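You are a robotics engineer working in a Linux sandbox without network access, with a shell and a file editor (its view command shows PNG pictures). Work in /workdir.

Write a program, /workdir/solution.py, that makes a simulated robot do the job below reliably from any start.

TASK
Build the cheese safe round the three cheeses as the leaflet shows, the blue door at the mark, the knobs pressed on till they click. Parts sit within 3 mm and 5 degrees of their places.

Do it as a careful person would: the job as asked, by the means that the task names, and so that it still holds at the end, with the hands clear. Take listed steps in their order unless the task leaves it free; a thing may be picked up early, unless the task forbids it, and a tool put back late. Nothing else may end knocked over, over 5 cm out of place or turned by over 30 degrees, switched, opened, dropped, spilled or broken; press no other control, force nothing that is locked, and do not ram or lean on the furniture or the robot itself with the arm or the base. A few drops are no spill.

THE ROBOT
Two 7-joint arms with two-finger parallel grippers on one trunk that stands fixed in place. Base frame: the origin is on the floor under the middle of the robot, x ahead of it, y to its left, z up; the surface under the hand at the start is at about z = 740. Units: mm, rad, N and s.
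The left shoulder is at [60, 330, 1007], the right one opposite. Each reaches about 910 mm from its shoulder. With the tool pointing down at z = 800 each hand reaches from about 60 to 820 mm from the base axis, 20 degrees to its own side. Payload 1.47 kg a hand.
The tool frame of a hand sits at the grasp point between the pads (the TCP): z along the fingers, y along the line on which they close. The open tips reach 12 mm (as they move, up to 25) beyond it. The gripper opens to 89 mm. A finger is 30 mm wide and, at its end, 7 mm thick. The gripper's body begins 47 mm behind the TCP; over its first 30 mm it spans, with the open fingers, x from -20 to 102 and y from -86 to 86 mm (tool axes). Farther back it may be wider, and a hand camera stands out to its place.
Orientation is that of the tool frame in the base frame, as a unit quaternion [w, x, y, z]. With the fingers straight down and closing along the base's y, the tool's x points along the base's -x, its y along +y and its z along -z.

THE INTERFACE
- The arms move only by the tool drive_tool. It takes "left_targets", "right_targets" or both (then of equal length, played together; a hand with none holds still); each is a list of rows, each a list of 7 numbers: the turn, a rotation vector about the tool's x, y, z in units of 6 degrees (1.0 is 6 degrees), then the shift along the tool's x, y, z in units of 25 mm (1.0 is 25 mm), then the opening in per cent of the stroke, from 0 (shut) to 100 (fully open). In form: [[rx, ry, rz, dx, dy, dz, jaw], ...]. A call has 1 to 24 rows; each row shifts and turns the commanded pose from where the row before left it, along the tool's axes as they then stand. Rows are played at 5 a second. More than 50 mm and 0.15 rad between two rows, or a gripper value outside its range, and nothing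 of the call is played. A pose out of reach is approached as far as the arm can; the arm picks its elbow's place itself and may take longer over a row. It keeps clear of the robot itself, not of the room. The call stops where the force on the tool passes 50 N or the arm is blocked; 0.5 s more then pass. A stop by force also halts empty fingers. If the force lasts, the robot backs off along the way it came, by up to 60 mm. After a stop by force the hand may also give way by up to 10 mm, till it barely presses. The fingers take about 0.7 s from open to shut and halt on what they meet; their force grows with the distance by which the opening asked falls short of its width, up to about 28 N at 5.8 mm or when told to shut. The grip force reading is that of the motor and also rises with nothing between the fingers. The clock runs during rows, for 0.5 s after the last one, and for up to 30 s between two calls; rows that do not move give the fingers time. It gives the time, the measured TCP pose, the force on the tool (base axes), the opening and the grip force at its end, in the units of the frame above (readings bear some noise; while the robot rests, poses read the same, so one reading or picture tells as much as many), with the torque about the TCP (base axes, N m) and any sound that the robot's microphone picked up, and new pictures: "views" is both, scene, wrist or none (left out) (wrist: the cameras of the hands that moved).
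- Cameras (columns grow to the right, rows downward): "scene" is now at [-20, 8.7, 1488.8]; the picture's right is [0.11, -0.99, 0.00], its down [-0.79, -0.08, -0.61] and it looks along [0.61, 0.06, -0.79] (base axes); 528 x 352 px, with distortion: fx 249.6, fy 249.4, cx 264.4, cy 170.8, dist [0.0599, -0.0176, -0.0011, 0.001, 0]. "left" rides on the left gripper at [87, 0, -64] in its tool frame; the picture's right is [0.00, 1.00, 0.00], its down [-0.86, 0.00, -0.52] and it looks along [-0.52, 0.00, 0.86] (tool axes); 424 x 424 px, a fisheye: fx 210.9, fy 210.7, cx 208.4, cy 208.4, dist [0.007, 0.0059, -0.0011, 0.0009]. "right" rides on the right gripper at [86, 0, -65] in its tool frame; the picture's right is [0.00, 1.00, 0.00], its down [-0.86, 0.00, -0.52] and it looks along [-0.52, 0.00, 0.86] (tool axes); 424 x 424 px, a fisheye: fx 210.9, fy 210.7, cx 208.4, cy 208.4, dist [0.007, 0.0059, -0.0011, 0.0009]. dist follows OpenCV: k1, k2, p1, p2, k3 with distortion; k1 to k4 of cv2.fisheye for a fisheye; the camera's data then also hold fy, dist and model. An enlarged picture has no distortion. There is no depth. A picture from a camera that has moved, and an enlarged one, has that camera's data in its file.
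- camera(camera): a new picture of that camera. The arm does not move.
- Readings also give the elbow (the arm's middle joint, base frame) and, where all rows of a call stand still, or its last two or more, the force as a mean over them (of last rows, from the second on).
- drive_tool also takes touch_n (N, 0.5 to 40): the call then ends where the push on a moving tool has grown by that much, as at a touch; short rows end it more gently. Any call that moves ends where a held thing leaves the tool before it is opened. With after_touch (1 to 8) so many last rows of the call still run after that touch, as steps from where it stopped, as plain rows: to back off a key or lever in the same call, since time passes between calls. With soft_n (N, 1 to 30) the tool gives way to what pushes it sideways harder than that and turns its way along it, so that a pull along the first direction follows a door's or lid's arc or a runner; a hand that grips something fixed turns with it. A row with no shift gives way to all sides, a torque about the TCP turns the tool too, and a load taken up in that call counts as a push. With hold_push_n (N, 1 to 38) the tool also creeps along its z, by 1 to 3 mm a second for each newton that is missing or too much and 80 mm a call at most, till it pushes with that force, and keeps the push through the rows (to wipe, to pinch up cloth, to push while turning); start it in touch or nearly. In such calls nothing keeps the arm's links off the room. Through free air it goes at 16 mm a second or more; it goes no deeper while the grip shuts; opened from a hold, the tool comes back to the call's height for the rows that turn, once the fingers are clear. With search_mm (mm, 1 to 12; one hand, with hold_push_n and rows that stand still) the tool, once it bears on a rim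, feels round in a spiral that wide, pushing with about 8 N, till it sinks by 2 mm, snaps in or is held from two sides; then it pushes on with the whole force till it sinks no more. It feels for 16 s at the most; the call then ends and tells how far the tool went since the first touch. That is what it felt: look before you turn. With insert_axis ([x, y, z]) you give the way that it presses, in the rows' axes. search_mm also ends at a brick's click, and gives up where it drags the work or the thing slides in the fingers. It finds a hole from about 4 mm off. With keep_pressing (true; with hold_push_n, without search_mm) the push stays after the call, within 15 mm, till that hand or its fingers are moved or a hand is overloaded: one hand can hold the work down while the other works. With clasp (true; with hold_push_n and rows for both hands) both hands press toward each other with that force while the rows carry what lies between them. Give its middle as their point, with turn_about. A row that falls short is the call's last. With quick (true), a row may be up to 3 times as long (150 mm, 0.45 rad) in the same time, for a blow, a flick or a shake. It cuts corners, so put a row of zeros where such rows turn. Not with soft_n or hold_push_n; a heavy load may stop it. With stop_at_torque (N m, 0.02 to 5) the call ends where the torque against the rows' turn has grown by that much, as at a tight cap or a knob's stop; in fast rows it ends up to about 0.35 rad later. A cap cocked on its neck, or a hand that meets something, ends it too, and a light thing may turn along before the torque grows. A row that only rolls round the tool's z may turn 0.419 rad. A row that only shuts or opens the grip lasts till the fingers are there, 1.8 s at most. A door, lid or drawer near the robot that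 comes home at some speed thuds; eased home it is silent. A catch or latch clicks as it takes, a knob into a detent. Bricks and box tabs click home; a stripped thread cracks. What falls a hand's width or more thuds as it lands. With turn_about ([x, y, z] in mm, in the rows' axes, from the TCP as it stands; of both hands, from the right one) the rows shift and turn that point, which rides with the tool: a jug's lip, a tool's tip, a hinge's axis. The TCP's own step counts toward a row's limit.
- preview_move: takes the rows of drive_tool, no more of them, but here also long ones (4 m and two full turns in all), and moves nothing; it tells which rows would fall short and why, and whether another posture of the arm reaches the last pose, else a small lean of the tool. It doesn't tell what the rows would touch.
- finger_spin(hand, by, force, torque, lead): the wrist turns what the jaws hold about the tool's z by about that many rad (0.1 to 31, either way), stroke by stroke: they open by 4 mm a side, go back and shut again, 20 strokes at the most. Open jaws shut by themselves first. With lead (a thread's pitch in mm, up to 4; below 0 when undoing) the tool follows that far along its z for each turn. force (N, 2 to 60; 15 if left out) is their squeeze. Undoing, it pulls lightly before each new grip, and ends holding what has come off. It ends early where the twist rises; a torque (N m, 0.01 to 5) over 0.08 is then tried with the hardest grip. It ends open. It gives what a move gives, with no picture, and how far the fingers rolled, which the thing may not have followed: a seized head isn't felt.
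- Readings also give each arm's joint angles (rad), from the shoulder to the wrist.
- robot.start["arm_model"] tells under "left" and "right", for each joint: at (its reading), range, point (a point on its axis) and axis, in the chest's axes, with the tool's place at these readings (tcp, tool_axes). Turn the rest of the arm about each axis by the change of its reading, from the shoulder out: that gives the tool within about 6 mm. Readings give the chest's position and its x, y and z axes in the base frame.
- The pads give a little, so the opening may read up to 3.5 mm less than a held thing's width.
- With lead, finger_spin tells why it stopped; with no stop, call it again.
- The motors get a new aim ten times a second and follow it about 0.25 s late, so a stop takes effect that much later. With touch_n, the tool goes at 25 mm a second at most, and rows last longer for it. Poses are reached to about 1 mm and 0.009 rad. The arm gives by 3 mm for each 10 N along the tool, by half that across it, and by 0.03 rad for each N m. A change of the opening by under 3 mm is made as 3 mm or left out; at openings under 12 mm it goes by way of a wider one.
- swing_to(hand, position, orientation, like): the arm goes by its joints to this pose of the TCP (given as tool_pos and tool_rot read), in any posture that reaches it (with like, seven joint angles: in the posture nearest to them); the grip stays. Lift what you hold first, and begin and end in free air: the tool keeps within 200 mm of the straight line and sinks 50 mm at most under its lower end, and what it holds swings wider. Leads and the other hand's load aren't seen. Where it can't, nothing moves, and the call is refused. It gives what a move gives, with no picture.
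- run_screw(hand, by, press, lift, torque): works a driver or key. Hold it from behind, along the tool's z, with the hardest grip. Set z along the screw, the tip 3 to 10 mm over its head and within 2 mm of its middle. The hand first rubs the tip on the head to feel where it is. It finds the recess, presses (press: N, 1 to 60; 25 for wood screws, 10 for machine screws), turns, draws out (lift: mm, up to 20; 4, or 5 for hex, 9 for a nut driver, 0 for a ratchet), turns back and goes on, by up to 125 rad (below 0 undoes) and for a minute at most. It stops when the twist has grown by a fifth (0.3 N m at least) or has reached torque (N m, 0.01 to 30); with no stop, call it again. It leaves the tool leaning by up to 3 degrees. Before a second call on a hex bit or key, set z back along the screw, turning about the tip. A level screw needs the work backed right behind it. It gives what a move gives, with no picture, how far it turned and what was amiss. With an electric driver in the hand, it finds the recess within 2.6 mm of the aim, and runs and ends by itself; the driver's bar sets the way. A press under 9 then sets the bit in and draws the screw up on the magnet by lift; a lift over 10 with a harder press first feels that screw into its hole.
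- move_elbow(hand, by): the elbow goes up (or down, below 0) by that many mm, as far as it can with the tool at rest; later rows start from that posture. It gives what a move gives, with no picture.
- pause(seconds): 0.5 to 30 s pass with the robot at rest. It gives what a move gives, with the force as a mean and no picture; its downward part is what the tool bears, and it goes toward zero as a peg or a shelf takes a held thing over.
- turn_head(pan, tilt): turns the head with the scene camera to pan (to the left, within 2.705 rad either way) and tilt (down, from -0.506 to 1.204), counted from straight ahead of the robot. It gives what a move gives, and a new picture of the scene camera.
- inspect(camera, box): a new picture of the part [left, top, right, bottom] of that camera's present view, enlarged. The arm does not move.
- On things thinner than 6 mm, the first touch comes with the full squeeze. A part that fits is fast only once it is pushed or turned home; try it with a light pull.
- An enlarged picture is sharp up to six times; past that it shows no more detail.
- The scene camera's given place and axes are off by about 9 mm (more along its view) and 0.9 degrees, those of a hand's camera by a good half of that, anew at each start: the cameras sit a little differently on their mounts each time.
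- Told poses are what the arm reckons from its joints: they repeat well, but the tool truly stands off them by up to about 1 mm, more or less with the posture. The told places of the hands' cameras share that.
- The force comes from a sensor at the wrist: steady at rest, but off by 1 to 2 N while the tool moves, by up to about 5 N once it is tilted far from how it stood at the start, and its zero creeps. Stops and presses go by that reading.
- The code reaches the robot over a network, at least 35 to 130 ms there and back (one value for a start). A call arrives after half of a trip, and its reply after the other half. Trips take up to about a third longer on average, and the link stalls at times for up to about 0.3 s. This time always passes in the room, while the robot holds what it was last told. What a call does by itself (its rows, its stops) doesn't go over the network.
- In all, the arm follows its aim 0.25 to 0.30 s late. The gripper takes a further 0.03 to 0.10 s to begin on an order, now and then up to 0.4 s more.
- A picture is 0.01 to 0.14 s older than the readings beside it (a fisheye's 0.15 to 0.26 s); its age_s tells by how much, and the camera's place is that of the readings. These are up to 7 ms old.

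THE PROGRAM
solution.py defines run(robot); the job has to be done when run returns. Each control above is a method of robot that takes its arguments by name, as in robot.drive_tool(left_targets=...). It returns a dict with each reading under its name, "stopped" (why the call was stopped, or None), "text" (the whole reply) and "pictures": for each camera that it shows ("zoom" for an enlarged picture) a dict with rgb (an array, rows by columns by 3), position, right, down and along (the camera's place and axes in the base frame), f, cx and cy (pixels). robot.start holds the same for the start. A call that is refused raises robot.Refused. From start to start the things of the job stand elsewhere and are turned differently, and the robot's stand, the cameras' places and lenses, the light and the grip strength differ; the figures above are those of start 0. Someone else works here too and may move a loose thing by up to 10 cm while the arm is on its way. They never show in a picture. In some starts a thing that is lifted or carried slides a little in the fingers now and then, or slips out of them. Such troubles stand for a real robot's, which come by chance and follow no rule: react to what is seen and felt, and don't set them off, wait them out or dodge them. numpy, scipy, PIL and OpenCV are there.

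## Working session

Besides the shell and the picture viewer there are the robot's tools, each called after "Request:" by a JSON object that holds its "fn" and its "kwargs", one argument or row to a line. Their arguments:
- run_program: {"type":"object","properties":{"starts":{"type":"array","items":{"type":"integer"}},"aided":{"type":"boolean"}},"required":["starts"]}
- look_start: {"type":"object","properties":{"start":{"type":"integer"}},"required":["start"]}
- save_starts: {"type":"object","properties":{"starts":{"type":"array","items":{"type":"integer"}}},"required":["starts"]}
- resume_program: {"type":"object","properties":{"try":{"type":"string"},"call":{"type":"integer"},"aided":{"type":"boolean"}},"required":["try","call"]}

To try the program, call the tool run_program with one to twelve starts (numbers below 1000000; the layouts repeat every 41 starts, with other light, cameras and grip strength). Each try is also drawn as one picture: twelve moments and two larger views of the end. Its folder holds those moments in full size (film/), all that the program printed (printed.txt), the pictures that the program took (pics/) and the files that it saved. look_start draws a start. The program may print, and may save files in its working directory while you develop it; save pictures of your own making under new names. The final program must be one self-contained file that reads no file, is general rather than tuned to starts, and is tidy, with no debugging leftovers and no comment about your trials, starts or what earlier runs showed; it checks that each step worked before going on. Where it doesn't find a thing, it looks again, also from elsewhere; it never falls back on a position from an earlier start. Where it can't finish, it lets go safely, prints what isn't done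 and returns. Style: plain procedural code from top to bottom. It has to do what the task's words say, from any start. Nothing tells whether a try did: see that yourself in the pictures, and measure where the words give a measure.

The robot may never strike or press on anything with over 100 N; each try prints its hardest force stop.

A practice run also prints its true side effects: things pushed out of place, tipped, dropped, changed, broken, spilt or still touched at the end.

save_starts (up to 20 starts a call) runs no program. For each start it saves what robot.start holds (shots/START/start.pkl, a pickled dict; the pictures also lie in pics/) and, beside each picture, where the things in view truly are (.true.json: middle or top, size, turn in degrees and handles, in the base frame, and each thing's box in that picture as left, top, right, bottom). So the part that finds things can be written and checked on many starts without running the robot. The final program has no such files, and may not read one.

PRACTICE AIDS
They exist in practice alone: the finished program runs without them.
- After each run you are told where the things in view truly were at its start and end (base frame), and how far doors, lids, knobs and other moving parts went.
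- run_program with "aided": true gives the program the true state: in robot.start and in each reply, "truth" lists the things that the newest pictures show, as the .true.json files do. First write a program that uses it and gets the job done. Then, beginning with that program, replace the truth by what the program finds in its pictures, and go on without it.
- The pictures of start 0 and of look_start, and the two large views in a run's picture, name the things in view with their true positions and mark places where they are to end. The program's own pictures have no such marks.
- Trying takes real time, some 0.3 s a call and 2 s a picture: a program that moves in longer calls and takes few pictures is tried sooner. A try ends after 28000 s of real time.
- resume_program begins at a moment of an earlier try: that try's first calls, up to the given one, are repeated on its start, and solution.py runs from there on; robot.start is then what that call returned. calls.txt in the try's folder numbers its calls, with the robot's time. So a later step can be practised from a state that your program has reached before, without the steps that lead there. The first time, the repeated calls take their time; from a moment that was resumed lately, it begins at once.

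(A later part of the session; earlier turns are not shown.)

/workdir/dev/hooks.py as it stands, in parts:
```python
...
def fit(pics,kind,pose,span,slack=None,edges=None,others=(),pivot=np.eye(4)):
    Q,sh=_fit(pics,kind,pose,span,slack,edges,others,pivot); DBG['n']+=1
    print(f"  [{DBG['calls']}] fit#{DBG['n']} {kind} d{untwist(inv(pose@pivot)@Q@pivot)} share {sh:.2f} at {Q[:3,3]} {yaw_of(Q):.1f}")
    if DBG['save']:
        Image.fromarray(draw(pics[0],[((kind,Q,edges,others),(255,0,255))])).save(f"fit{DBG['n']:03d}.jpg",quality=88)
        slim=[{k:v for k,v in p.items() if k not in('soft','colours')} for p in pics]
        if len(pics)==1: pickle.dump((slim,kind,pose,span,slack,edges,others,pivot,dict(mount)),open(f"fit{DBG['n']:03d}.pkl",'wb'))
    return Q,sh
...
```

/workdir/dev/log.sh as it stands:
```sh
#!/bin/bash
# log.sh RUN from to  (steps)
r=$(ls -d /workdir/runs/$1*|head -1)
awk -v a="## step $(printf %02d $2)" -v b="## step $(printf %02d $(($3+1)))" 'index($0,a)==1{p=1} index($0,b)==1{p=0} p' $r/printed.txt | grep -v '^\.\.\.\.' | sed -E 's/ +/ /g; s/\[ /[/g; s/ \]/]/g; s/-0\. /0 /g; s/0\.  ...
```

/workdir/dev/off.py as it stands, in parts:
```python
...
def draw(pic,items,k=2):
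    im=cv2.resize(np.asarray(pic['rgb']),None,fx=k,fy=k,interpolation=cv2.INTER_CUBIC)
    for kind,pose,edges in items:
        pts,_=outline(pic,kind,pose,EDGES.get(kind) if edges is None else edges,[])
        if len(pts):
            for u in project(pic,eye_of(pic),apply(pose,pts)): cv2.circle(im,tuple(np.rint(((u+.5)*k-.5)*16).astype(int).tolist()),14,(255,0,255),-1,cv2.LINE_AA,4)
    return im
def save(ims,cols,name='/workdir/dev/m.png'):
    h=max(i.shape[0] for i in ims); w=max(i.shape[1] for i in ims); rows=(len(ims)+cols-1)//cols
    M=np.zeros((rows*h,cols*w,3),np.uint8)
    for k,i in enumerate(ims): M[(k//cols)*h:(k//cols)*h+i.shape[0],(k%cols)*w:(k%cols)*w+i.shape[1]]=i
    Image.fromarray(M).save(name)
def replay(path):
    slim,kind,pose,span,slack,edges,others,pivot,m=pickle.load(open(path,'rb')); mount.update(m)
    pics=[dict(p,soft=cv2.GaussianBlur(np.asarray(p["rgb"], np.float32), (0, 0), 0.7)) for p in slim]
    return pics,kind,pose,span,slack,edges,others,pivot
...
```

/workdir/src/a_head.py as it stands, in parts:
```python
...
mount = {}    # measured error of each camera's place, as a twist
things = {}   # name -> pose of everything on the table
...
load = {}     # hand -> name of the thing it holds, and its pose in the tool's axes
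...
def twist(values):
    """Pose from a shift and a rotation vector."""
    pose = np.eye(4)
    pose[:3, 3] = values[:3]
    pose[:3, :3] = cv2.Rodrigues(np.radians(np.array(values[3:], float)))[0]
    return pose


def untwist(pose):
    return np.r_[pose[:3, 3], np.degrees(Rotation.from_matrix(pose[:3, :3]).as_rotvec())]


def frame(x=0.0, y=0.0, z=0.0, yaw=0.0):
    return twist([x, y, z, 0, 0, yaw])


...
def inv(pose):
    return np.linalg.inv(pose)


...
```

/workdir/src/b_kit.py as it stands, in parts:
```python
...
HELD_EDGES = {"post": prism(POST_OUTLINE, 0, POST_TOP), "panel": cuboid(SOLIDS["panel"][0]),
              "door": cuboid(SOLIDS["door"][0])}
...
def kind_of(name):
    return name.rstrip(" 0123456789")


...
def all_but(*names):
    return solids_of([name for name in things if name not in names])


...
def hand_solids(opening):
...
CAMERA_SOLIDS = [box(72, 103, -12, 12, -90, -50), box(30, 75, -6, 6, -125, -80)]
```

View /workdir/dev/m.png

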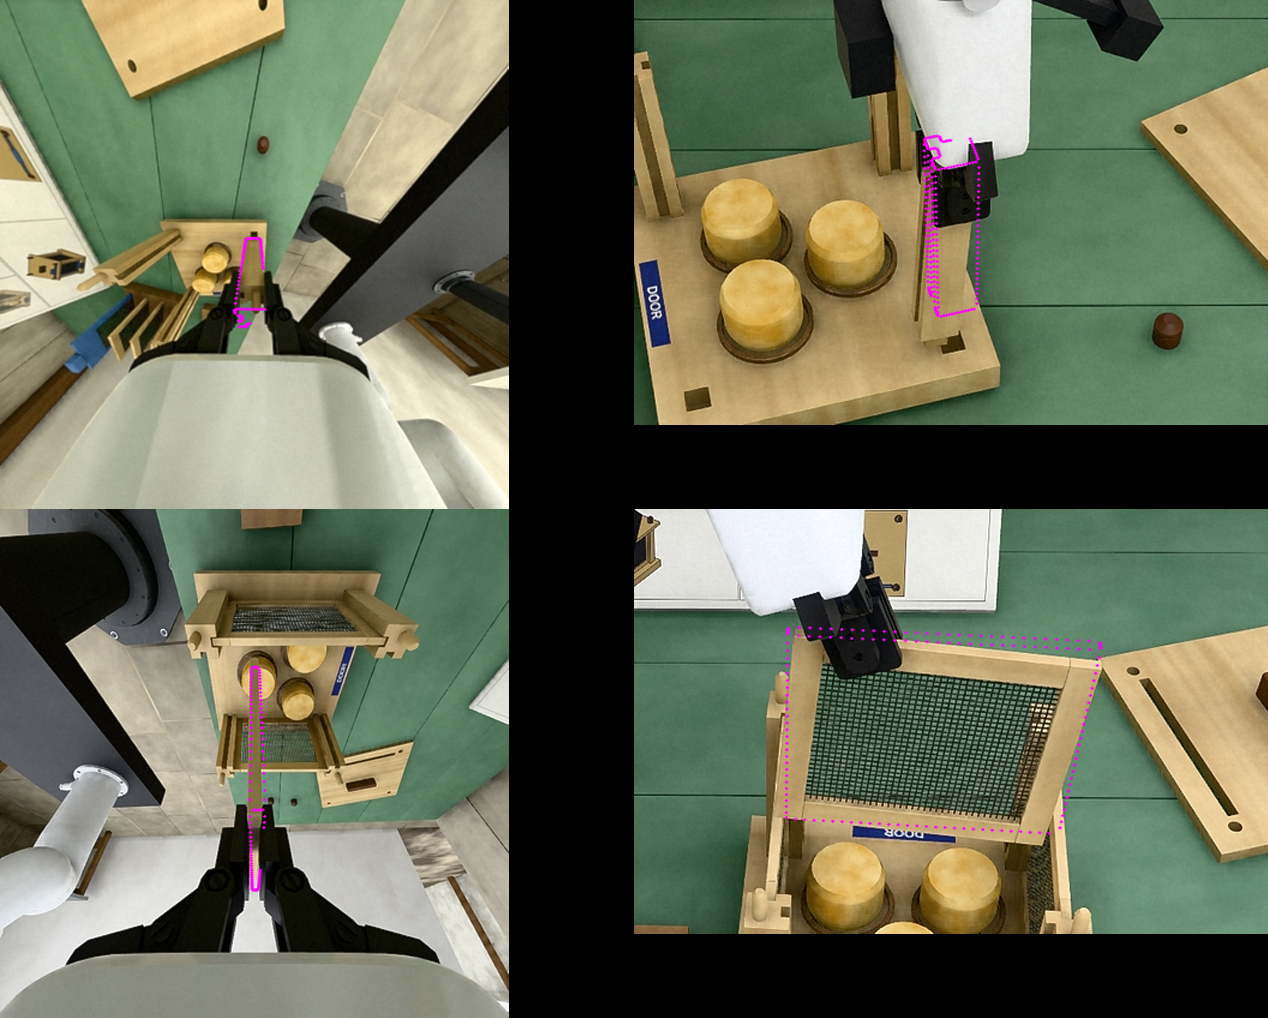

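```bash
cd /workdir && cat > dev/t10.py <<'EOF'
exec(open('/workdir/dev/off.py').read())
import os
cases=[]
for f in sorted(glob.glob('/workdir/runs/02[4-8]*/fit*.pkl')):
    slim,kind,pose,span,slack,edges,others,pivot,m=pickle.load(open(f,'rb'))
    if not np.allclose(pivot,np.eye(4)) and not np.any(span):
        cases.append((f,kind,round(slim[0]['f']),untwist(inv(pivot))[:3].round(0),round(np.degrees(np.arccos(min(1,-pivot[2,2]))))))
for c in cases: print(c[0][14:],*c[1:])
pickle.dump([c[:2] for c in cases],open('/workdir/dev/heldcases.pkl','wb'))
EOF
python dev/t10.py | grep -v -E "cheese|knob"
```

```text
024_start4/fit042.pkl post 382 [-21.  -0. 116.] 12
026_start0/fit046.pkl post 431 [-22.   0. 117.] 12
026_start0/fit054.pkl post 342 [  0.   0. 116.] 0
026_start0/fit060.pkl post 313 [  1.   0. 116.] 0
026_start0/fit066.pkl post 316 [ -1.  -0. 116.] 0
026_start0/fit072.pkl panel 270 [ 19.   0. 135.] 14
026_start4/fit048.pkl post 380 [-21.   0. 116.] 12
026_start4/fit056.pkl post 307 [  0.  -0. 116.] 0
026_start4/fit062.pkl post 295 [  0.   0. 115.] 0
026_start4/fit068.pkl post 297 [  0.   0. 116.] 0
026_start4/fit074.pkl panel 271 [ 18.   0. 135.] 14
028_start0/fit053.pkl post 428 [-23.  -0. 116.] 12
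028_start0/fit064.pkl post 342 [  1.   0. 116.] 0
028_start0/fit072.pkl post 317 [ -1.  -0. 116.] 0
028_start0/fit080.pkl post 311 [  0.  -0. 115.] 0
028_start0/fit088.pkl panel 299 [-14.   0. 133.] 7
028_start0/fit097.pkl panel 286 [  0.  -0. 133.] 0
028_start0/fit106.pkl panel 270 [  9.   0. 142.] 21
028_start4/fit054.pkl post 376 [-20.   0. 116.] 12
028_start4/fit065.pkl post 309 [ -1.  -0. 115.] 0
028_start4/fit073.pkl post 296 [ -0.   0. 116.] 0
028_start4/fit081.pkl post 294 [  0.   0. 116.] 0
028_start4/fit089.pkl panel 268 [ 18.  -0. 134.] 14
028_start4/fit098.pkl panel 299 [-14.  -0. 134.] 7
028_start4/fit107.pkl panel 271 [ 11.   0. 142.] 21
028_start4/fit121.pkl roof 211 [ 4. -0. 42.] 10
028_start4/fit148.pkl door 329 [-44.  -0. 169.] 16
028_start7/fit050.pkl post 346 [ -1.  -0. 116.] 0
028_start7/fit061.pkl post 342 [ -0.   0. 115.] 0
028_start7/fit069.pkl post 341 [ -1.  -0. 115.] 0
028_start7/fit073.pkl post 318 [  0.   1. 115.] 0
028_start7/fit075.pkl post 324 [ -1.   2. 115.] 2
028_start7/fit077.pkl post 317 [  1.   3. 114.] 1
028_start7/fit079.pkl post 311 [  5.   2. 113.] 0
028_start7/fit081.pkl post 326 [ -4.   2. 115.] 3
028_start7/fit083.pkl post 348 [ -2.   2. 115.] 3
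028_start7/fit087.pkl post 325 [ -4.   2. 115.] 3
028_start7/fit089.pkl post 316 [  0.   3. 113.] 2
028_start7/fit091.pkl post 309 [  4.   4. 112.] 2
028_start7/fit093.pkl post 299 [  9.   5. 111.] 1
028_start7/fit095.pkl post 308 [ -1.   4. 111.] 4
028_start7/fit097.pkl post 304 [  1.   5. 110.] 4
028_start7/fit105.pkl post 328 [  0.  -0. 117.] 0
```

```bash
cd /workdir && cat > dev/t11.py <<'EOF'
exec(open('/workdir/dev/off.py').read())
ims=[]
for f in sys.argv[1:]:
    pics,kind,pose,span,slack,edges,others,pivot=replay('/workdir/runs/'+f+'.pkl')
    ims.append(np.asarray(pics[0]['rgb']))
save(ims,3)
EOF
python dev/t11.py 028_start4/fit073 028_start7/fit069 028_start4/fit089 028_start0/fit097 028_start0/fit106 028_start4/fit148
```

```text
(no output)
```

View /workdir/dev/m.png

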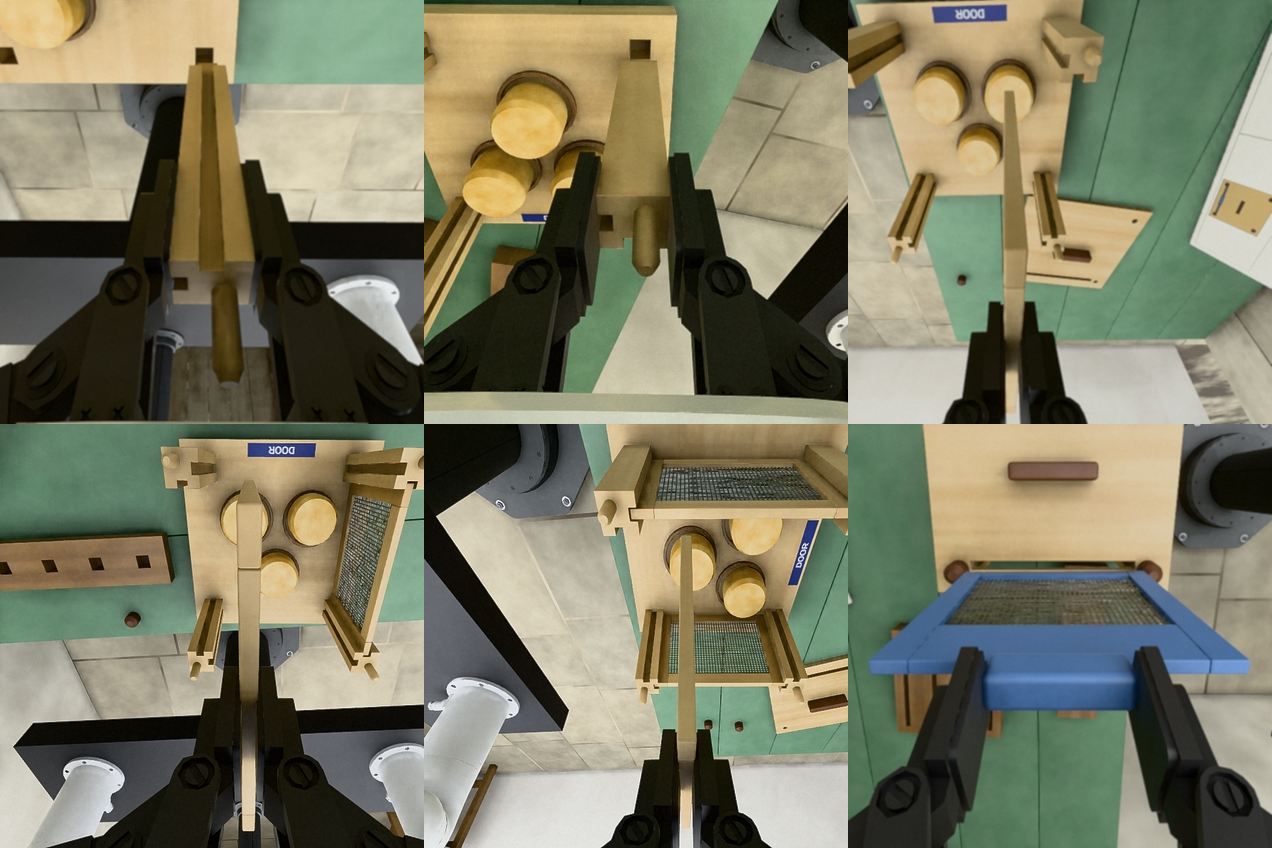

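```bash
cd /workdir && cat > dev/t9.py <<'EOF'
exec(open('/workdir/dev/off.py').read())
ims=[]
for r in('029_start7','030_start0'):
  D=pickle.load(open(f'/workdir/runs/{r}/held.pkl','rb'))
  for pics,T,ld,m,th,op in D:
    mount.update(m); things.clear(); things.update(th)
    hand,(name,held)=list(ld.items())[0]; kind=kind_of(name)
    for p in pics:
        p['soft']=cv2.GaussianBlur(np.asarray(p["rgb"], np.float32), (0, 0), 0.7)
        p['hidden_by']=[(T,s) for s in hand_solids(op)+CAMERA_SOLIDS*(p['camera']=='scene')]
        t0=time.time(); R=[]
        piv=frame(*inv(held)[:3,3])@np.diag([1,1,1,1.]); piv=inv(held)
        for x,z,a in itertools.product((-10,0,10),(0,12,24),(-16,-8,0,8,16)):
            P=T@twist([x,0,z,0,a,0])@held
            sl=[2,2,2,1,2,1] if p['camera']=='scene' else [2,1,2,.5,2,.7]
            Q,sh=fit([p],kind,P,[6,0,7,0,5,0],sl,HELD_EDGES[kind],pivot=piv,others=all_but())
            R.append((sh,untwist(inv(T)@Q@inv(held)),Q))
        R.sort(key=lambda r:-r[0])
        print(r,p['camera'],round(time.time()-t0,1))
        for sh,d,Q in R[:5]: print('   ',round(sh,2),d,(Q@frame(z=64 if kind=='panel' else 67.5))[:3,3])
        ims.append(draw(p,[(kind,R[0][2],HELD_EDGES[kind])],1.0))
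save(ims[:2]+ims[4:6],2)
EOF
python dev/t9.py
```

```text
029_start7 left 1.4
    0.95 [-3.35 -0.31 24.31 -0.05 -4.9  -0.08] [491.61   8.84 859.18]
    0.94 [-2.1  -0.13 23.05  0.01 -5.33 -0.06] [491.74   7.95 860.48]
    0.92 [-2.76 -0.23 23.26  0.07 -6.62 -0.03] [491.43   9.65 860.4 ]
    0.92 [-0.63  0.03 21.42  0.12 -7.02 -0.04] [491.71   7.85 862.3 ]
    0.91 [ 0.65  0.23 20.27  0.15 -6.01  0.02] [492.11   5.76 863.33]
029_start7 scene 1.5
    0.95 [-2.42 -0.49 21.8  -0.47 -4.47  0.12] [491.82   7.55 861.65]
    0.95 [-2.4  -0.56 21.89 -0.47 -4.48  0.12] [491.89   7.55 861.56]
    0.95 [-2.39 -0.57 21.86 -0.5  -4.48  0.11] [491.89   7.55 861.6 ]
    0.92 [-2.7   0.12 22.78  0.23 -4.23  0.11] [491.77   7.62 860.65]
    0.84 [-1.5  -0.28  8.09  0.02 -4.27  0.12] [492.4    6.55 875.34]
029_start7 left 1.4
    0.97 [-2.01 -0.21 23.7  -0.05 -4.22 -0.  ] [491.73   6.87 884.73]
    0.97 [-3.45 -0.4  25.1  -0.13 -3.83 -0.03] [491.55   7.98 883.3 ]
    0.96 [-3.33 -0.39 25.   -0.12 -3.86 -0.02] [491.56   7.89 883.4 ]
    0.96 [-1.82 -0.18 23.51 -0.05 -4.28  0.01] [491.75   6.73 884.93]
    0.92 [ 0.19  0.08 21.53  0.03 -4.85  0.03] [491.98   5.2  886.94]
029_start7 scene 1.5
    0.94 [-2.65 -0.14 22.98  0.16 -4.23  0.19] [491.67   7.53 885.45]
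    0.94 [-2.64 -0.16 23.    0.15 -4.24  0.19] [491.7    7.53 885.43]
    0.94 [-2.67 -0.   22.77  0.15 -4.24  0.19] [491.53   7.52 885.66]
    0.89 [-2.77 -0.49 25.88  0.11 -4.23  0.14] [491.93   7.73 882.54]
    0.88 [-2.53  0.32 19.14 -0.   -4.27  0.22] [491.16   7.28 889.3 ]
030_start0 left 1.1
    0.84 [-5.68 -1.05  8.87 -0.04  6.1   0.06] [491.11 -69.03 984.6 ]
    0.75 [ 8.59 -0.96 17.48 -0.23 -0.97 -0.31] [491.67 -67.93 976.25]
    0.74 [-5.65 -0.42 20.23 -0.06 12.75 -0.67] [492.21 -64.14 970.52]
    0.74 [ 0.46 -0.92 13.39  0.09 -0.68 -0.11] [490.77 -73.63 982.77]
    0.72 [-3.27 -0.77 -2.2   0.01  6.81 -0.41] [491.87 -61.88 993.64]
030_start0 scene 1.3
    0.89 [-2.37 -0.4   3.92 -0.52  4.68 -0.05] [492.66 -66.12 988.92]
    0.87 [-2.41 -0.53  3.81 -0.53  4.69 -0.05] [492.56 -66.1  989.03]
    0.87 [-2.35 -1.04  3.29 -0.55  4.62  0.06] [492.06 -65.93 989.53]
    0.84 [-2.37 -0.92  3.41 -0.54  4.64  0.03] [492.18 -65.96 989.41]
    0.84 [-2.37 -0.61  3.7  -0.53  4.68 -0.02] [492.47 -66.03 989.12]
030_start0 left 1.1
    0.82 [-3.63 -1.05 16.85 -0.16  5.56 -0.37] [ 491.86  -71.22 1001.75]
    0.77 [-12.33  -0.85  15.85   0.04  17.33  -0.58] [ 492.31  -62.84 1000.23]
    0.75 [-12.1   -0.6   23.1   -0.04  14.63  -0.57] [492.28 -69.04 994.37]
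    0.72 [ 6.48 -1.17 16.23  0.05 -3.54 -0.29] [ 491.32  -73.03 1005.19]
    0.71 [-11.61  -0.93  -2.68  -0.06   9.56  -0.54] [ 492.13  -66.29 1020.58]
030_start0 scene 1.3
    0.97 [-2.01 -0.36  4.3  -0.42  4.25  0.35] [ 493.06  -66.98 1013.71]
    0.97 [-2.01 -0.35  4.31 -0.42  4.25  0.34] [ 493.07  -66.98 1013.69]
    0.97 [-2.01 -0.37  4.29 -0.42  4.25  0.35] [ 493.05  -66.98 1013.72]
    0.97 [-2.01 -0.35  4.31 -0.42  4.25  0.34] [ 493.07  -66.98 1013.69]
    0.97 [-2.02 -0.38  4.28 -0.42  4.26  0.34] [ 493.05  -66.98 1013.72]
```

```bash
cd /workdir && dev/log.sh 028_start0 12 12 | head -40; echo ------; dev/log.sh 028_start9 1 6 | grep -v -E "^ \[[0-9]+\] (set_jaw|settle)" | head -120 | cut -c1-150
```

```text
## step 12 install panel
 [305] grasp cost 13.5 left panel 3 at [753.88 273.69 746.] tilt 21
 [309] fit#103 panel rack d[-0.79 -0.32 0 0 0 -0.1] share 0.92 at [737.41 287.25 740.] -127.4
 [309] fit#104 panel rack d[-0.8 -0.32 0 0 0 -0.1] share 0.92 at [737.41 287.25 740.] -127.4
 [311] fit#105 panel d[0.02 -0.03 0 0 0 0.04] share 0.94 at [754.05 274.49 746.] -127.4
 [314] set_jaw t=473.0 ['left', 0.0] -> pos [728.9 240.9 882.] F [0.2 0.2 -0.2] w 6.0 g 27.5 
 [319] fit#106 panel d[0 -0.82 0 -0.19 0 -0.3] share 0.79 at [491.63 -68.88 931.13] 86.3
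 [319] fit#107 panel d[3.5 0.26 -4.95 0.22 1.41 -0.11] share 0.67 at [491.87 -60.49 933.48] 86.3
 [319] fit#108 base d[-0.18 -0.19 0 0 0 0.02] share 1.00 at [528.69 -72.18 740.] 86.2
 [319] fit#109 base d[-0.17 -0.19 0 0 0 0.01] share 1.00 at [528.69 -72.17 740.] 86.2
 [319] fit#110 post d[-0.5 -0.07 0 0 0 0.13] share 0.95 at [443.25 -146.83 770.] -4.3
 [319] fit#111 post d[-0.42 -0.32 0 0 0 -0.28] share 0.92 at [454.07 13.23 770.] -93.7
 mouth [0.03 0.18 130 0 0 -0.03] half 73.21
 [323] settle t=488.0 ['left'] -> pos [451.7 -23.4 1035.3] F [-0.6 0.2 2.9] w 6.0 g 27.5 miss [-0.06 0.3 0.71] rot [-0.18 0.68 0.39]
 [324] dip t=489.2 ['left', 4.5] -> True pos [451.4 -23.5 1030.6] F [-0.3 0 2.8] w 6.0 g 27.8 
 [325] settle t=490.2 ['left'] -> pos [451.3 -23.8 1030.2] F [-0.1 0 2.7] w 6.0 g 27.4 miss [-0.04 -0.3 -0.56] rot [-0.08 0.36 -0.12]
 [326] dip t=491.4 ['left', 4.5] -> True pos [451.9 -23.5 1026.6] F [-0.3 1.1 3.3] w 6.0 g 27.1 
 [329] lower t=500.1 ['left', 12.0] -> -8.63 pos [450.8 -27.8 894.4] F [0.2 2. 1.3] w 6.0 g 27.2 
 [330] set_jaw t=501.2 ['left', 28.0] -> pos [450.5 -29.6 893.1] F [-0.4 -0.3 -0.4] w 28.0 g 0.0 
== 12: call 331 t=502.2 real 745 q [0.97 0.11 -0.34]
------
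## step 01 find_kit
 [12] fit#1 base d[0.44 -1.08 -1.83 0.68 0.02 1.32] share 0.94 at [732.04 1.46 738.17] 41.3
 [15] fit#2 base d[-0.68 -1.44 -3.16 0.31 0.52 1.33] share 0.95 at [728.44 -1.08 736.84] 41.3
 [18] fit#3 base d[0.31 -0.68 -3.53 -0.29 0.63 1.33] share 0.95 at [728.11 -5.4 736.47] 41.3
 [21] fit#4 base d[0.73 -2.55 -2.08 -0.84 0.07 1.3] share 1.00 at [732.31 -7.88 737.92] 41.3
 [21] adjust t=35.5 ['right', 0.0] -> True pos [661.4 -37.9 985.3] F [0.2 0.2 0.2] w 88.7 g 0.1 [2.88 1.16 -2.96 0.69 -0.17 0.04] [732.59 -3.28] 41.21
 [21] fit#5 base d[-3.22 3.79 6.07 -0.09 -0.38 0.54] share 1.00 at [742.1 -11.17 746.07] 40.5
 [21] adjust t=35.5 ['scene', 1.0] -> True [-1.99 5.16 -2.09 -0.33 -0.27 -0.64] [732.59 -3.28] 41.21
 [21] fit#6 roof d[3.16 1.09 0 0 0 -1.53] share 0.92 at [729.21 -335.08 740.] -4.5
 [21] fit#7 roof d[3.16 1.09 0 0 0 -1.52] share 0.92 at [729.21 -335.08 740.] -4.5
 [21] fit#8 post rack d[-3.19 9.85 0 0 0 -0.44] share 0.97 at [550.13 293.15 740.] -96.4
 [21] fit#9 post rack d[-3.19 9.86 0 0 0 -0.45] share 0.97 at [550.14 293.14 740.] -96.4
 [21] fit#10 panel rack d[0.42 2.15 0 0 0 2.84] share 0.96 at [715.86 301.83 740.] -108.2
 [21] fit#11 panel rack d[0.44 2.13 0 0 0 2.88] share 0.95 at [715.83 301.82 740.] -108.1
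== 01: call 21 t=35.5 real 66 q [0.08 0.95 0.94]
base 732.6,-3.3,41.2 | roof 729.2,-335.1,-4.5 | post rack 550.1,293.1,-96.4 | post 1 560.2,382.6,-96.4 | post 2 553.5,323.0,-96.4 | post 3 546.8,263.3
## step 02 place_base
 site [580 30.] from [732.59 -3.28] turn 49 strain [6.32] ['cheese 3', 'knob 1', 'knob 2', 'knob 3', 'knob 4']
 [21] grasp cost 1.3 right cheese 3 at [462. -102. 740.] tilt 0
 [24] fit#12 cheese d[-0.36 1.35 0 0 0 0.] share 0.81 at [461.64 -100.65 740.] 0.0
 [31] fit#13 cheese d[0 -0.48 0 0.07 0 0.] share 0.42 at [515.66 -176.08 779.5] -0.0
 [31] fit#14 cheese d[-1.51 -0.39 0.98 0.16 0 -0.02] share 0.79 at [514.81 -177.41 778.52] 0.0
 [34] lower t=62.6 ['right', 4.0] -> -0.49 pos [516.9 -175.2 772.] F [0.3 0.3 0.2] w 49.0 g 27.0 
 [36] grasp cost 1.3 right knob 1 at [555. 39. 740.] tilt 0
 [39] fit#15 knob d[0.41 -0.83 0 0 0 0.] share 1.00 at [553.91 38.17 740.] 0.0
 [46] fit#16 knob d[0 -0.15 0 -0.01 0 -0.] share 0.37 at [551.98 -247.87 781.2] -44.7
 [46] fit#17 knob d[-1.19 -0.46 0.84 -0.02 0 -0.03] share 0.72 at [551. -248.68 780.35] -44.7
 [48] lower t=81.5 ['right', 4.0] -> -1.64 pos [553.2 -247.6 766.3] F [0.1 -0.1 0.9] w 18.7 g 27.8 
 [50] grasp cost 2.2 right knob 2 at [510 132. 740.] tilt 0
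 [53] fit#18 knob d[-0.16 1.22 0 0 0 0.] share 1.00 at [511.34 131.72 740.] 0.0
 [60] fit#19 knob d[0 -0.08 0 0.02 0 0.] share 0.24 at [515.98 -416.19 779.6] -59.9
 [60] fit#20 knob d[-1.1 -0.19 0.6 0 0 0.] share 0.52 at [515.07 -416.84 779.] -59.9
 [62] lower t=103.7 ['right', 4.0] -> -1.21 pos [518.1 -415.4 766.9] F [0.2 -0.1 0.1] w 18.7 g 27.3 
 [64] grasp cost 1.7 right knob 3 at [495. 6. 740.] tilt 0
 [67] fit#21 knob d[-0.1 -1.11 0 0 0 0.] share 1.00 at [494.9 4.89 740.] 0.0
 [74] fit#22 knob d[0 -0.22 0 0.03 0 0.] share 0.35 at [588.03 -163.66 780.3] -29.6
 [74] fit#23 knob d[-1.48 -0.57 1.09 0.1 0 -0.01] share 0.52 at [586.55 -164.29 779.21] -29.6
 [76] lower t=123.6 ['right', 4.0] -> -1.49 pos [589.2 -164.4 768.3] F [-0.1 0 0.1] w 18.7 g 28.0 
 [78] grasp cost 0.7 right knob 4 at [492. -36. 740.] tilt 0
 [81] fit#24 knob d[0.96 1.58 0 0 0 0.] share 0.99 at [492.96 -35.92 740.] 0.0
 [88] fit#25 knob d[0 -0.11 0 0.01 0 -0.] share 0.43 at [529.37 -487.89 779.8] -15.0
 [88] fit#26 knob d[-1.16 -0.51 1.01 0.06 0 -0.] share 0.50 at [528.1 -487.99 778.79] -15.0
 [90] lower t=142.9 ['right', 4.0] -> -1.61 pos [529.7 -487.5 767.2] F [0 0 0.2] w 18.7 g 27.5 
 [95] fit#27 base d[-0.16 -0.02 0 0 0 0.11] share 0.87 at [732.49 -3.4 740.] 41.3
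 [95] fit#28 base d[-0.15 -0.02 0 0 0 0.11] share 0.87 at [732.49 -3.4 740.] 41.3
 [118] fit#29 base d[-1.29 2.63 0 0 0 0.23] share 0.07 at [577.9 28.19 740.] 90.0
 [118] fit#30 base d[14.3 2.59 0 0 0 0.15] share 0.09 at [577.99 43.78 740.] 90.0
 [120] follow base True [580.54 29.47] -> [601.54 38.47]
 site [580 30.] from [601.54 38.47] turn 27 strain [6.32] []
 [123] fit#31 base d[-0.39 0.8 0 0 0 -0.15] share 0.95 at [600.65 38.5 740.] 62.7
 [123] fit#32 base d[-0.39 0.8 0 0 0 -0.15] share 0.95 at [600.65 38.5 740.] 62.7
 [146] fit#33 base d[-0.4 -0.38 0 0 0 -0.61] share 0.95 at [580.61 29.62 740.] 89.3
 [146] fit#34 base d[-0.4 -0.38 0 0 0 -0.61] share 0.95 at [580.61 29.61 740.] 89.3
== 02: call 146 t=207.2 real 299 q [0.04 0.78 0.94]
base 580.6,29.6,89.3 | roof 729.2,-335.1,-4.5 | post rack 550.1,293.1,-96.4 | post 1 560.2,382.6,-96.4 | post 2 553.5,323.0,-96.4 | post 3 546.8,263.3
## step 03 install cheese
 [146] grasp cost 1.8 right cheese 3 at [516. -176. 740.] tilt 0
 [149] fit#35 cheese d[0.1 -0.39 0 0 0 0.] share 0.79 at [516.1 -174.89 740.] 0.0
 [156] fit#36 cheese d[0 -0.33 0 0.04 0 0.01] share 0.51 at [611.71 -7.74 851.5] -0.6
 [156] fit#37 cheese d[1.31 -0.11 -0.59 0.04 0 0.01] share 0.62 at [612.26 -6.54 852.09] -0.6
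 [156] fit#38 base d[-0.21 0.24 0 0 0 0.05] share 0.94 at [580.37 29.4 740.] 89.3
 [156] fit#39 base d[-0.21 0.24 0 0 0 0.05] share 0.94 at [580.37 29.41 740.] 89.3
 [159] lower t=225.7 ['right', 4.0] -> 0.79 pos [611.4 -8.2 802.4] F [0.3 0.2 0.5] w 49.0 g 27.5 
== 03: call 161 t=227.9 real 339 q [-0.03 0.87 0.83]
## step 04 install cheese
 [161] grasp cost 2.4 right cheese 1 at [540 -327. 740.] tilt 0
 [164] fit#40 cheese d[0.46 0.34 0 0 0 0.] share 0.75 at [540.46 -326.66 740.] 0.0
 [171] fit#41 cheese d[0 -0.79 0 0.09 0 -0.] share 0.65 at [611.5 65.42 849.4] 14.4
 [171] fit#42 cheese d[0.46 -0.4 -0.34 -0.04 0 -0.] share 0.65 at [611.41 66.02 849.74] 14.4
 [171] fit#43 base d[0.43 0.14 0 0 0 -0.06] share 0.94 at [580.23 29.83 740.] 89.3
 [171] fit#44 base d[0.43 0.15 0 0 0 -0.07] share 0.94 at [580.23 29.83 740.] 89.2
 [174] lower t=247.8 ['right', 4.0] -> 0.34 pos [612.3 65. 802.2] F [0 0.1 0.4] w 49.0 g 27.7 
== 04: call 176 t=250.4 real 371 q [0.22 1. 0.77]
## step 05 install cheese
 [176] grasp cost 3.5 right cheese 2 at [654. -513. 740.] tilt 0
 [179] fit#45 cheese d[-0.57 0.23 0 0 0 0.] share 0.85 at [653.43 -511.27 740.] 0.0
 [186] fit#46 cheese d[0 -0.07 0 0.01 0 -0.01] share 0.63 at [549.29 29.32 851.2] -31.0
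 [186] fit#47 cheese d[-1.37 -0.42 0.78 -0.05 0 -0.01] share 0.77 at [547.93 29.74 850.42] -31.0
 [186] fit#48 base d[-0.16 -0.39 0 0 0 0.01] share 0.99 at [580.62 29.67 740.] 89.3
 [186] fit#49 base d[-0.17 -0.39 0 0 0 0.01] share 0.99 at [580.62 29.66 740.] 89.3
 [189] lower t=273.3 ['right', 4.0] -> -0.88 pos [550.3 29.3 801.8] F [-0.4 0.5 0.1] w 49.0 g 27.8 
== 05: call 191 t=275.6 real 407 q [0.1 0.71 0.7]
## step 06 install post
 [191] grasp cost 8.4 left post 4 at [540.04 203.72 764.] tilt 12
 [197] fit#50 base d[2.51 -1.99 -6.74 -0.08 -0.06 1.49] share 0.98 at [584.7 34.11 733.26] 89.5
 [200] fit#51 base d[-1.87 1.75 0.41 -0.24 -0.26 1.47] share 0.46 at [578.88 31.3 740.41] 89.5
!! [200] t=294.6 TROUBLE ('the left camera does not see the base',) in calibrate < take_turn < pick_up < install < persist < persist
 [209] follow base False [584.7 34.11] -> [584.7 34.11]
 [209] follow roof False [729.21 -335.08] -> [729.21 -335.08]
 [209] follow post rack True [550.13 293.15] -> [526.13 293.15]
 [209] follow panel rack False [715.86 301.83] -> [715.86 301.83]
 [209] grasp cost 6.5 left post 4 at [506.74 205.26 764.] tilt 12
 [213] fit#52 base d[-2.47 -0.86 -1.12 -0.2 -0.04 1.45] share 0.52 at [581.48 30.61 738.88] 89.5
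 [216] fit#53 base d[-4.44 -1.17 0.96 -0.31 -0.32 1.46] share 0.45 at [578.49 31.13 740.96] 89.5
!! [216] t=321.1 TROUBLE ('the left camera does not see the base',) in calibrate < take_turn < pick_up < install < persist < persist
 [225] follow base False [581.48 30.61] -> [581.48 30.61]
 [225] follow roof False [729.21 -335.08] -> [729.21 -335.08]
 [225] follow post rack False [526.13 293.15] -> [526.13 293.15]
 [225] follow panel rack False [715.86 301.83] -> [715.86 301.83]
 [225] grasp cost 6.4 left post 4 at [506.74 205.26 764.] tilt 12
 [229] fit#54 base d[-2.1 -0.76 -1.02 -0.41 0.26 1.31] share 0.53 at [581.16 30.49 738.98] 89.3
 [232] fit#55 base d[-3.6 2.07 -0.75 0.09 0.51 1.9] share 0.47 at [577.97 31.96 739.25] 89.9
!! [232] t=348.1 TROUBLE ('the left camera does not see the base',) in calibrate < take_turn < pick_up < install < persist < persist
 [241] follow base False [581.16 30.49] -> [581.16 30.49]
 [241] follow roof False [729.21 -335.08] -> [729.21 -335.08]
 [241] follow post rack False [526.13 293.15] -> [526.13 293.15]
 [241] follow panel rack False [715.86 301.83] -> [715.86 301.83]
 [241] grasp cost 6.4 left post 4 at [506.74 205.26 764.] tilt 12
 [245] fit#56 base d[-2.25 -0.68 -0.57 -0.28 0.1 1.41] share 0.50 at [580.77 30.21 739.43] 89.4
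 [248] fit#57 base d[-2.95 1.92 -0.93 0.33 0.54 1.89] share 0.49 at [577.74 32.33 739.07] 89.9
!! [248] t=374.6 TROUBLE ('the left camera does not see the base',) in calibrate < take_turn < pick_up < install < persist < persist
 [257] follow base False [580.77 30.21] -> [580.77 30.21]
 [257] follow roof False [729.21 -335.08] -> [729.21 -335.08]
 [257] follow post rack False [526.13 293.15] -> [526.13 293.15]
 [257] follow panel rack False [715.86 301.83] -> [715.86 301.83]
 [257] grasp cost 6.3 left post 4 at [506.74 205.26 764.] tilt 12
 [261] fit#58 base d[-1.31 -1.78 -1.79 -0.29 0.04 1.42] share 0.55 at [581.5 30.84 738.21] 89.4
 [264] fit#59 base d[-4.33 -1.26 0.37 -0.17 -0.19 1.48] share 0.45 at [578.61 31.47 740.37] 89.5
!! [264] t=400.9 TROUBLE ('the left camera does not see the base',) in calibrate < take_turn < pick_up < install < persist < persist
 [273] follow base False [581.5 30.84] -> [581.5 30.84]
```

```bash
cd /workdir && dev/log.sh 028_start4 10 12 | grep -E "dip|lower|set_jaw|grasp"; dev/log.sh 028_start4 23 23 | grep -E "dip|lower|set_jaw|grasp"; dev/log.sh 028_start0 10 11 | grep -E "dip|lower|set_jaw|grasp"; grep -E "^ *32[6-9]" runs/028_start0/calls.txt | cut -c1-400
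```

```text
 [274] grasp cost 9.3 left panel 1 at [660.44 305.48 746.] tilt 14
 [282] set_jaw t=427.3 ['left', 0.0] -> pos [661.3 291.5 880.6] F [-0.9 -0.4 0.1] w 6.0 g 22.1 
 [291] dip t=442.2 ['left', 4.5] -> True pos [650.2 20.6 1033.4] F [-1.1 -0.4 0.1] w 6.0 g 22.7 
 [295] dip t=445.8 ['left', 4.5] -> True pos [651.6 19.9 1028.9] F [-1.1 -0.2 0.1] w 6.0 g 22.2 
 [298] lower t=454.4 ['left', 12.0] -> 0.24 pos [651. 15. 904.8] F [-1.4 0.3 3.8] w 6.0 g 22.3 
 [299] set_jaw t=455.4 ['left', 28.0] -> pos [650.3 14.7 901.5] F [-0.9 -0.4 0.2] w 28.1 g 0.1 
 [300] grasp cost 6.5 left panel 2 at [704.14 302.51 746.] tilt 7
 [308] set_jaw t=466.4 ['left', 0.0] -> pos [703.8 299.5 881.2] F [-0.9 -0.2 0.3] w 6.0 g 22.0 
 [320] dip t=480.8 ['left', 4.5] -> True pos [563.3 -78.4 1034.7] F [-0.8 -0.1 -0.8] w 6.0 g 22.0 
 [322] dip t=482.8 ['left', 4.5] -> True pos [564. -78.8 1030.3] F [-0.9 0 -0.3] w 6.0 g 22.7 
 [325] lower t=491.5 ['left', 12.0] -> -0.56 pos [569.4 -78.9 905.2] F [-2.1 0.4 4.1] w 6.0 g 22.3 
 [326] set_jaw t=493.1 ['left', 28.0] -> pos [569.4 -78.9 905.2] F [-0.8 0 0.] w 28.1 g 0.1 
 [327] grasp cost 15.7 left panel 3 at [746.24 299.22 746.] tilt 21
 [337] set_jaw t=507.9 ['left', 0.0] -> pos [744. 258.2 882.7] F [-0.6 0.1 0.2] w 6.0 g 21.5 
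 [347] dip t=523.1 ['left', 4.5] -> True pos [490.1 47.7 1034.3] F [-0.9 -0.2 -0.1] w 6.0 g 22.5 
 [351] dip t=526.7 ['left', 4.5] -> True pos [490.1 47.9 1029.3] F [-1. -0.2 -0.3] w 6.0 g 22.8 
 [354] lower t=535.3 ['left', 12.0] -> 0.19 pos [492.8 42.6 906.7] F [-1.9 1.4 8.] w 6.0 g 22.5 
 [355] set_jaw t=536.9 ['left', 28.0] -> pos [492.5 42.5 906.7] F [-0.9 -0.1 0.1] w 28.1 g 0.0 
 [460] grasp cost 8.3 left door at [788.42 296.67 746.] tilt 16
 [470] set_jaw t=730.7 ['left', 0.0] -> pos [786. 296.4 920.5] F [-0.8 0.3 0.2] w 52.0 g 22.7 
 [478] dip t=742.3 ['left', 4.5] -> True pos [563.4 86.2 1083.9] F [-0.8 -0.1 -0.1] w 52.0 g 23.1 
 [484] dip t=747.5 ['left', 4.5] -> True pos [563.6 87.1 1077.7] F [-0.6 0.2 -0.3] w 52.0 g 22.8 
 [486] dip t=749.5 ['left', 4.5] -> True pos [564.3 87.1 1073.] F [-0.9 0.1 -0.2] w 52.0 g 23.2 
 [492] dip t=754.8 ['left', 4.5] -> True pos [563.8 87.2 1068.6] F [-0.3 0.1 0.] w 52.0 g 22.7 
 [495] lower t=763.4 ['left', 12.0] -> 0.9 pos [572.1 86.1 944.6] F [-2.7 1. 10.1] w 52.0 g 23.2 
 [496] set_jaw t=764.8 ['left', 70.0] -> pos [572. 86.4 944.5] F [-0.7 0.4 0.5] w 69.9 g 0.1 
 [249] grasp cost 7.4 left panel 1 at [688.44 324.16 746.] tilt 7
 [257] set_jaw t=389.4 ['left', 0.0] -> pos [686.2 323. 880.1] F [-0.5 -0.1 0.3] w 6.0 g 27.0 
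 [267] dip t=402.8 ['left', 4.5] -> True pos [513.2 -151.3 1031.5] F [-0.6 0.1 -0.2] w 6.0 g 26.9 
 [270] dip t=405.7 ['left', 4.5] -> True pos [511.4 -149. 1026.8] F [-0.8 -0.2 -0.5] w 6.0 g 26.9 
 [273] lower t=414.4 ['left', 12.0] -> 2.45 pos [518.3 -150.3 905.5] F [2.8 0.2 8.4] w 6.0 g 26.8 
 [274] set_jaw t=416.5 ['left', 28.0] -> pos [518.5 -150.3 905.3] F [-0.5 0.2 0.1] w 28.0 g 0.2 
 [275] grasp cost 3.8 left panel 2 at [720.19 299.53 746.] tilt 0
 [283] set_jaw t=428.9 ['left', 0.0] -> pos [720.4 299. 879.] F [-0.5 0 0.2] w 6.0 g 27.0 
 [292] dip t=440.8 ['left', 4.5] -> True pos [528.8 8.5 1033.] F [-0.4 -0.1 -0.3] w 6.0 g 27.2 
 [300] dip t=448.0 ['left', 4.5] -> True pos [528.6 8.9 1027.2] F [-0.4 0.1 -0.3] w 6.0 g 27.4 
 [303] lower t=456.7 ['left', 12.0] -> -0.11 pos [533.4 8.5 903.2] F [-1.1 0.1 4.1] w 6.0 g 27.4 
 [304] set_jaw t=458.2 ['left', 28.0] -> pos [533.4 8.5 903.1] F [-0.4 0 0.1] w 28.0 g 0.0 
326 491.4 s drive_tool
327 492.4 s drive_tool
328 497.9 s drive_tool
329 500.1 s drive_tool
```

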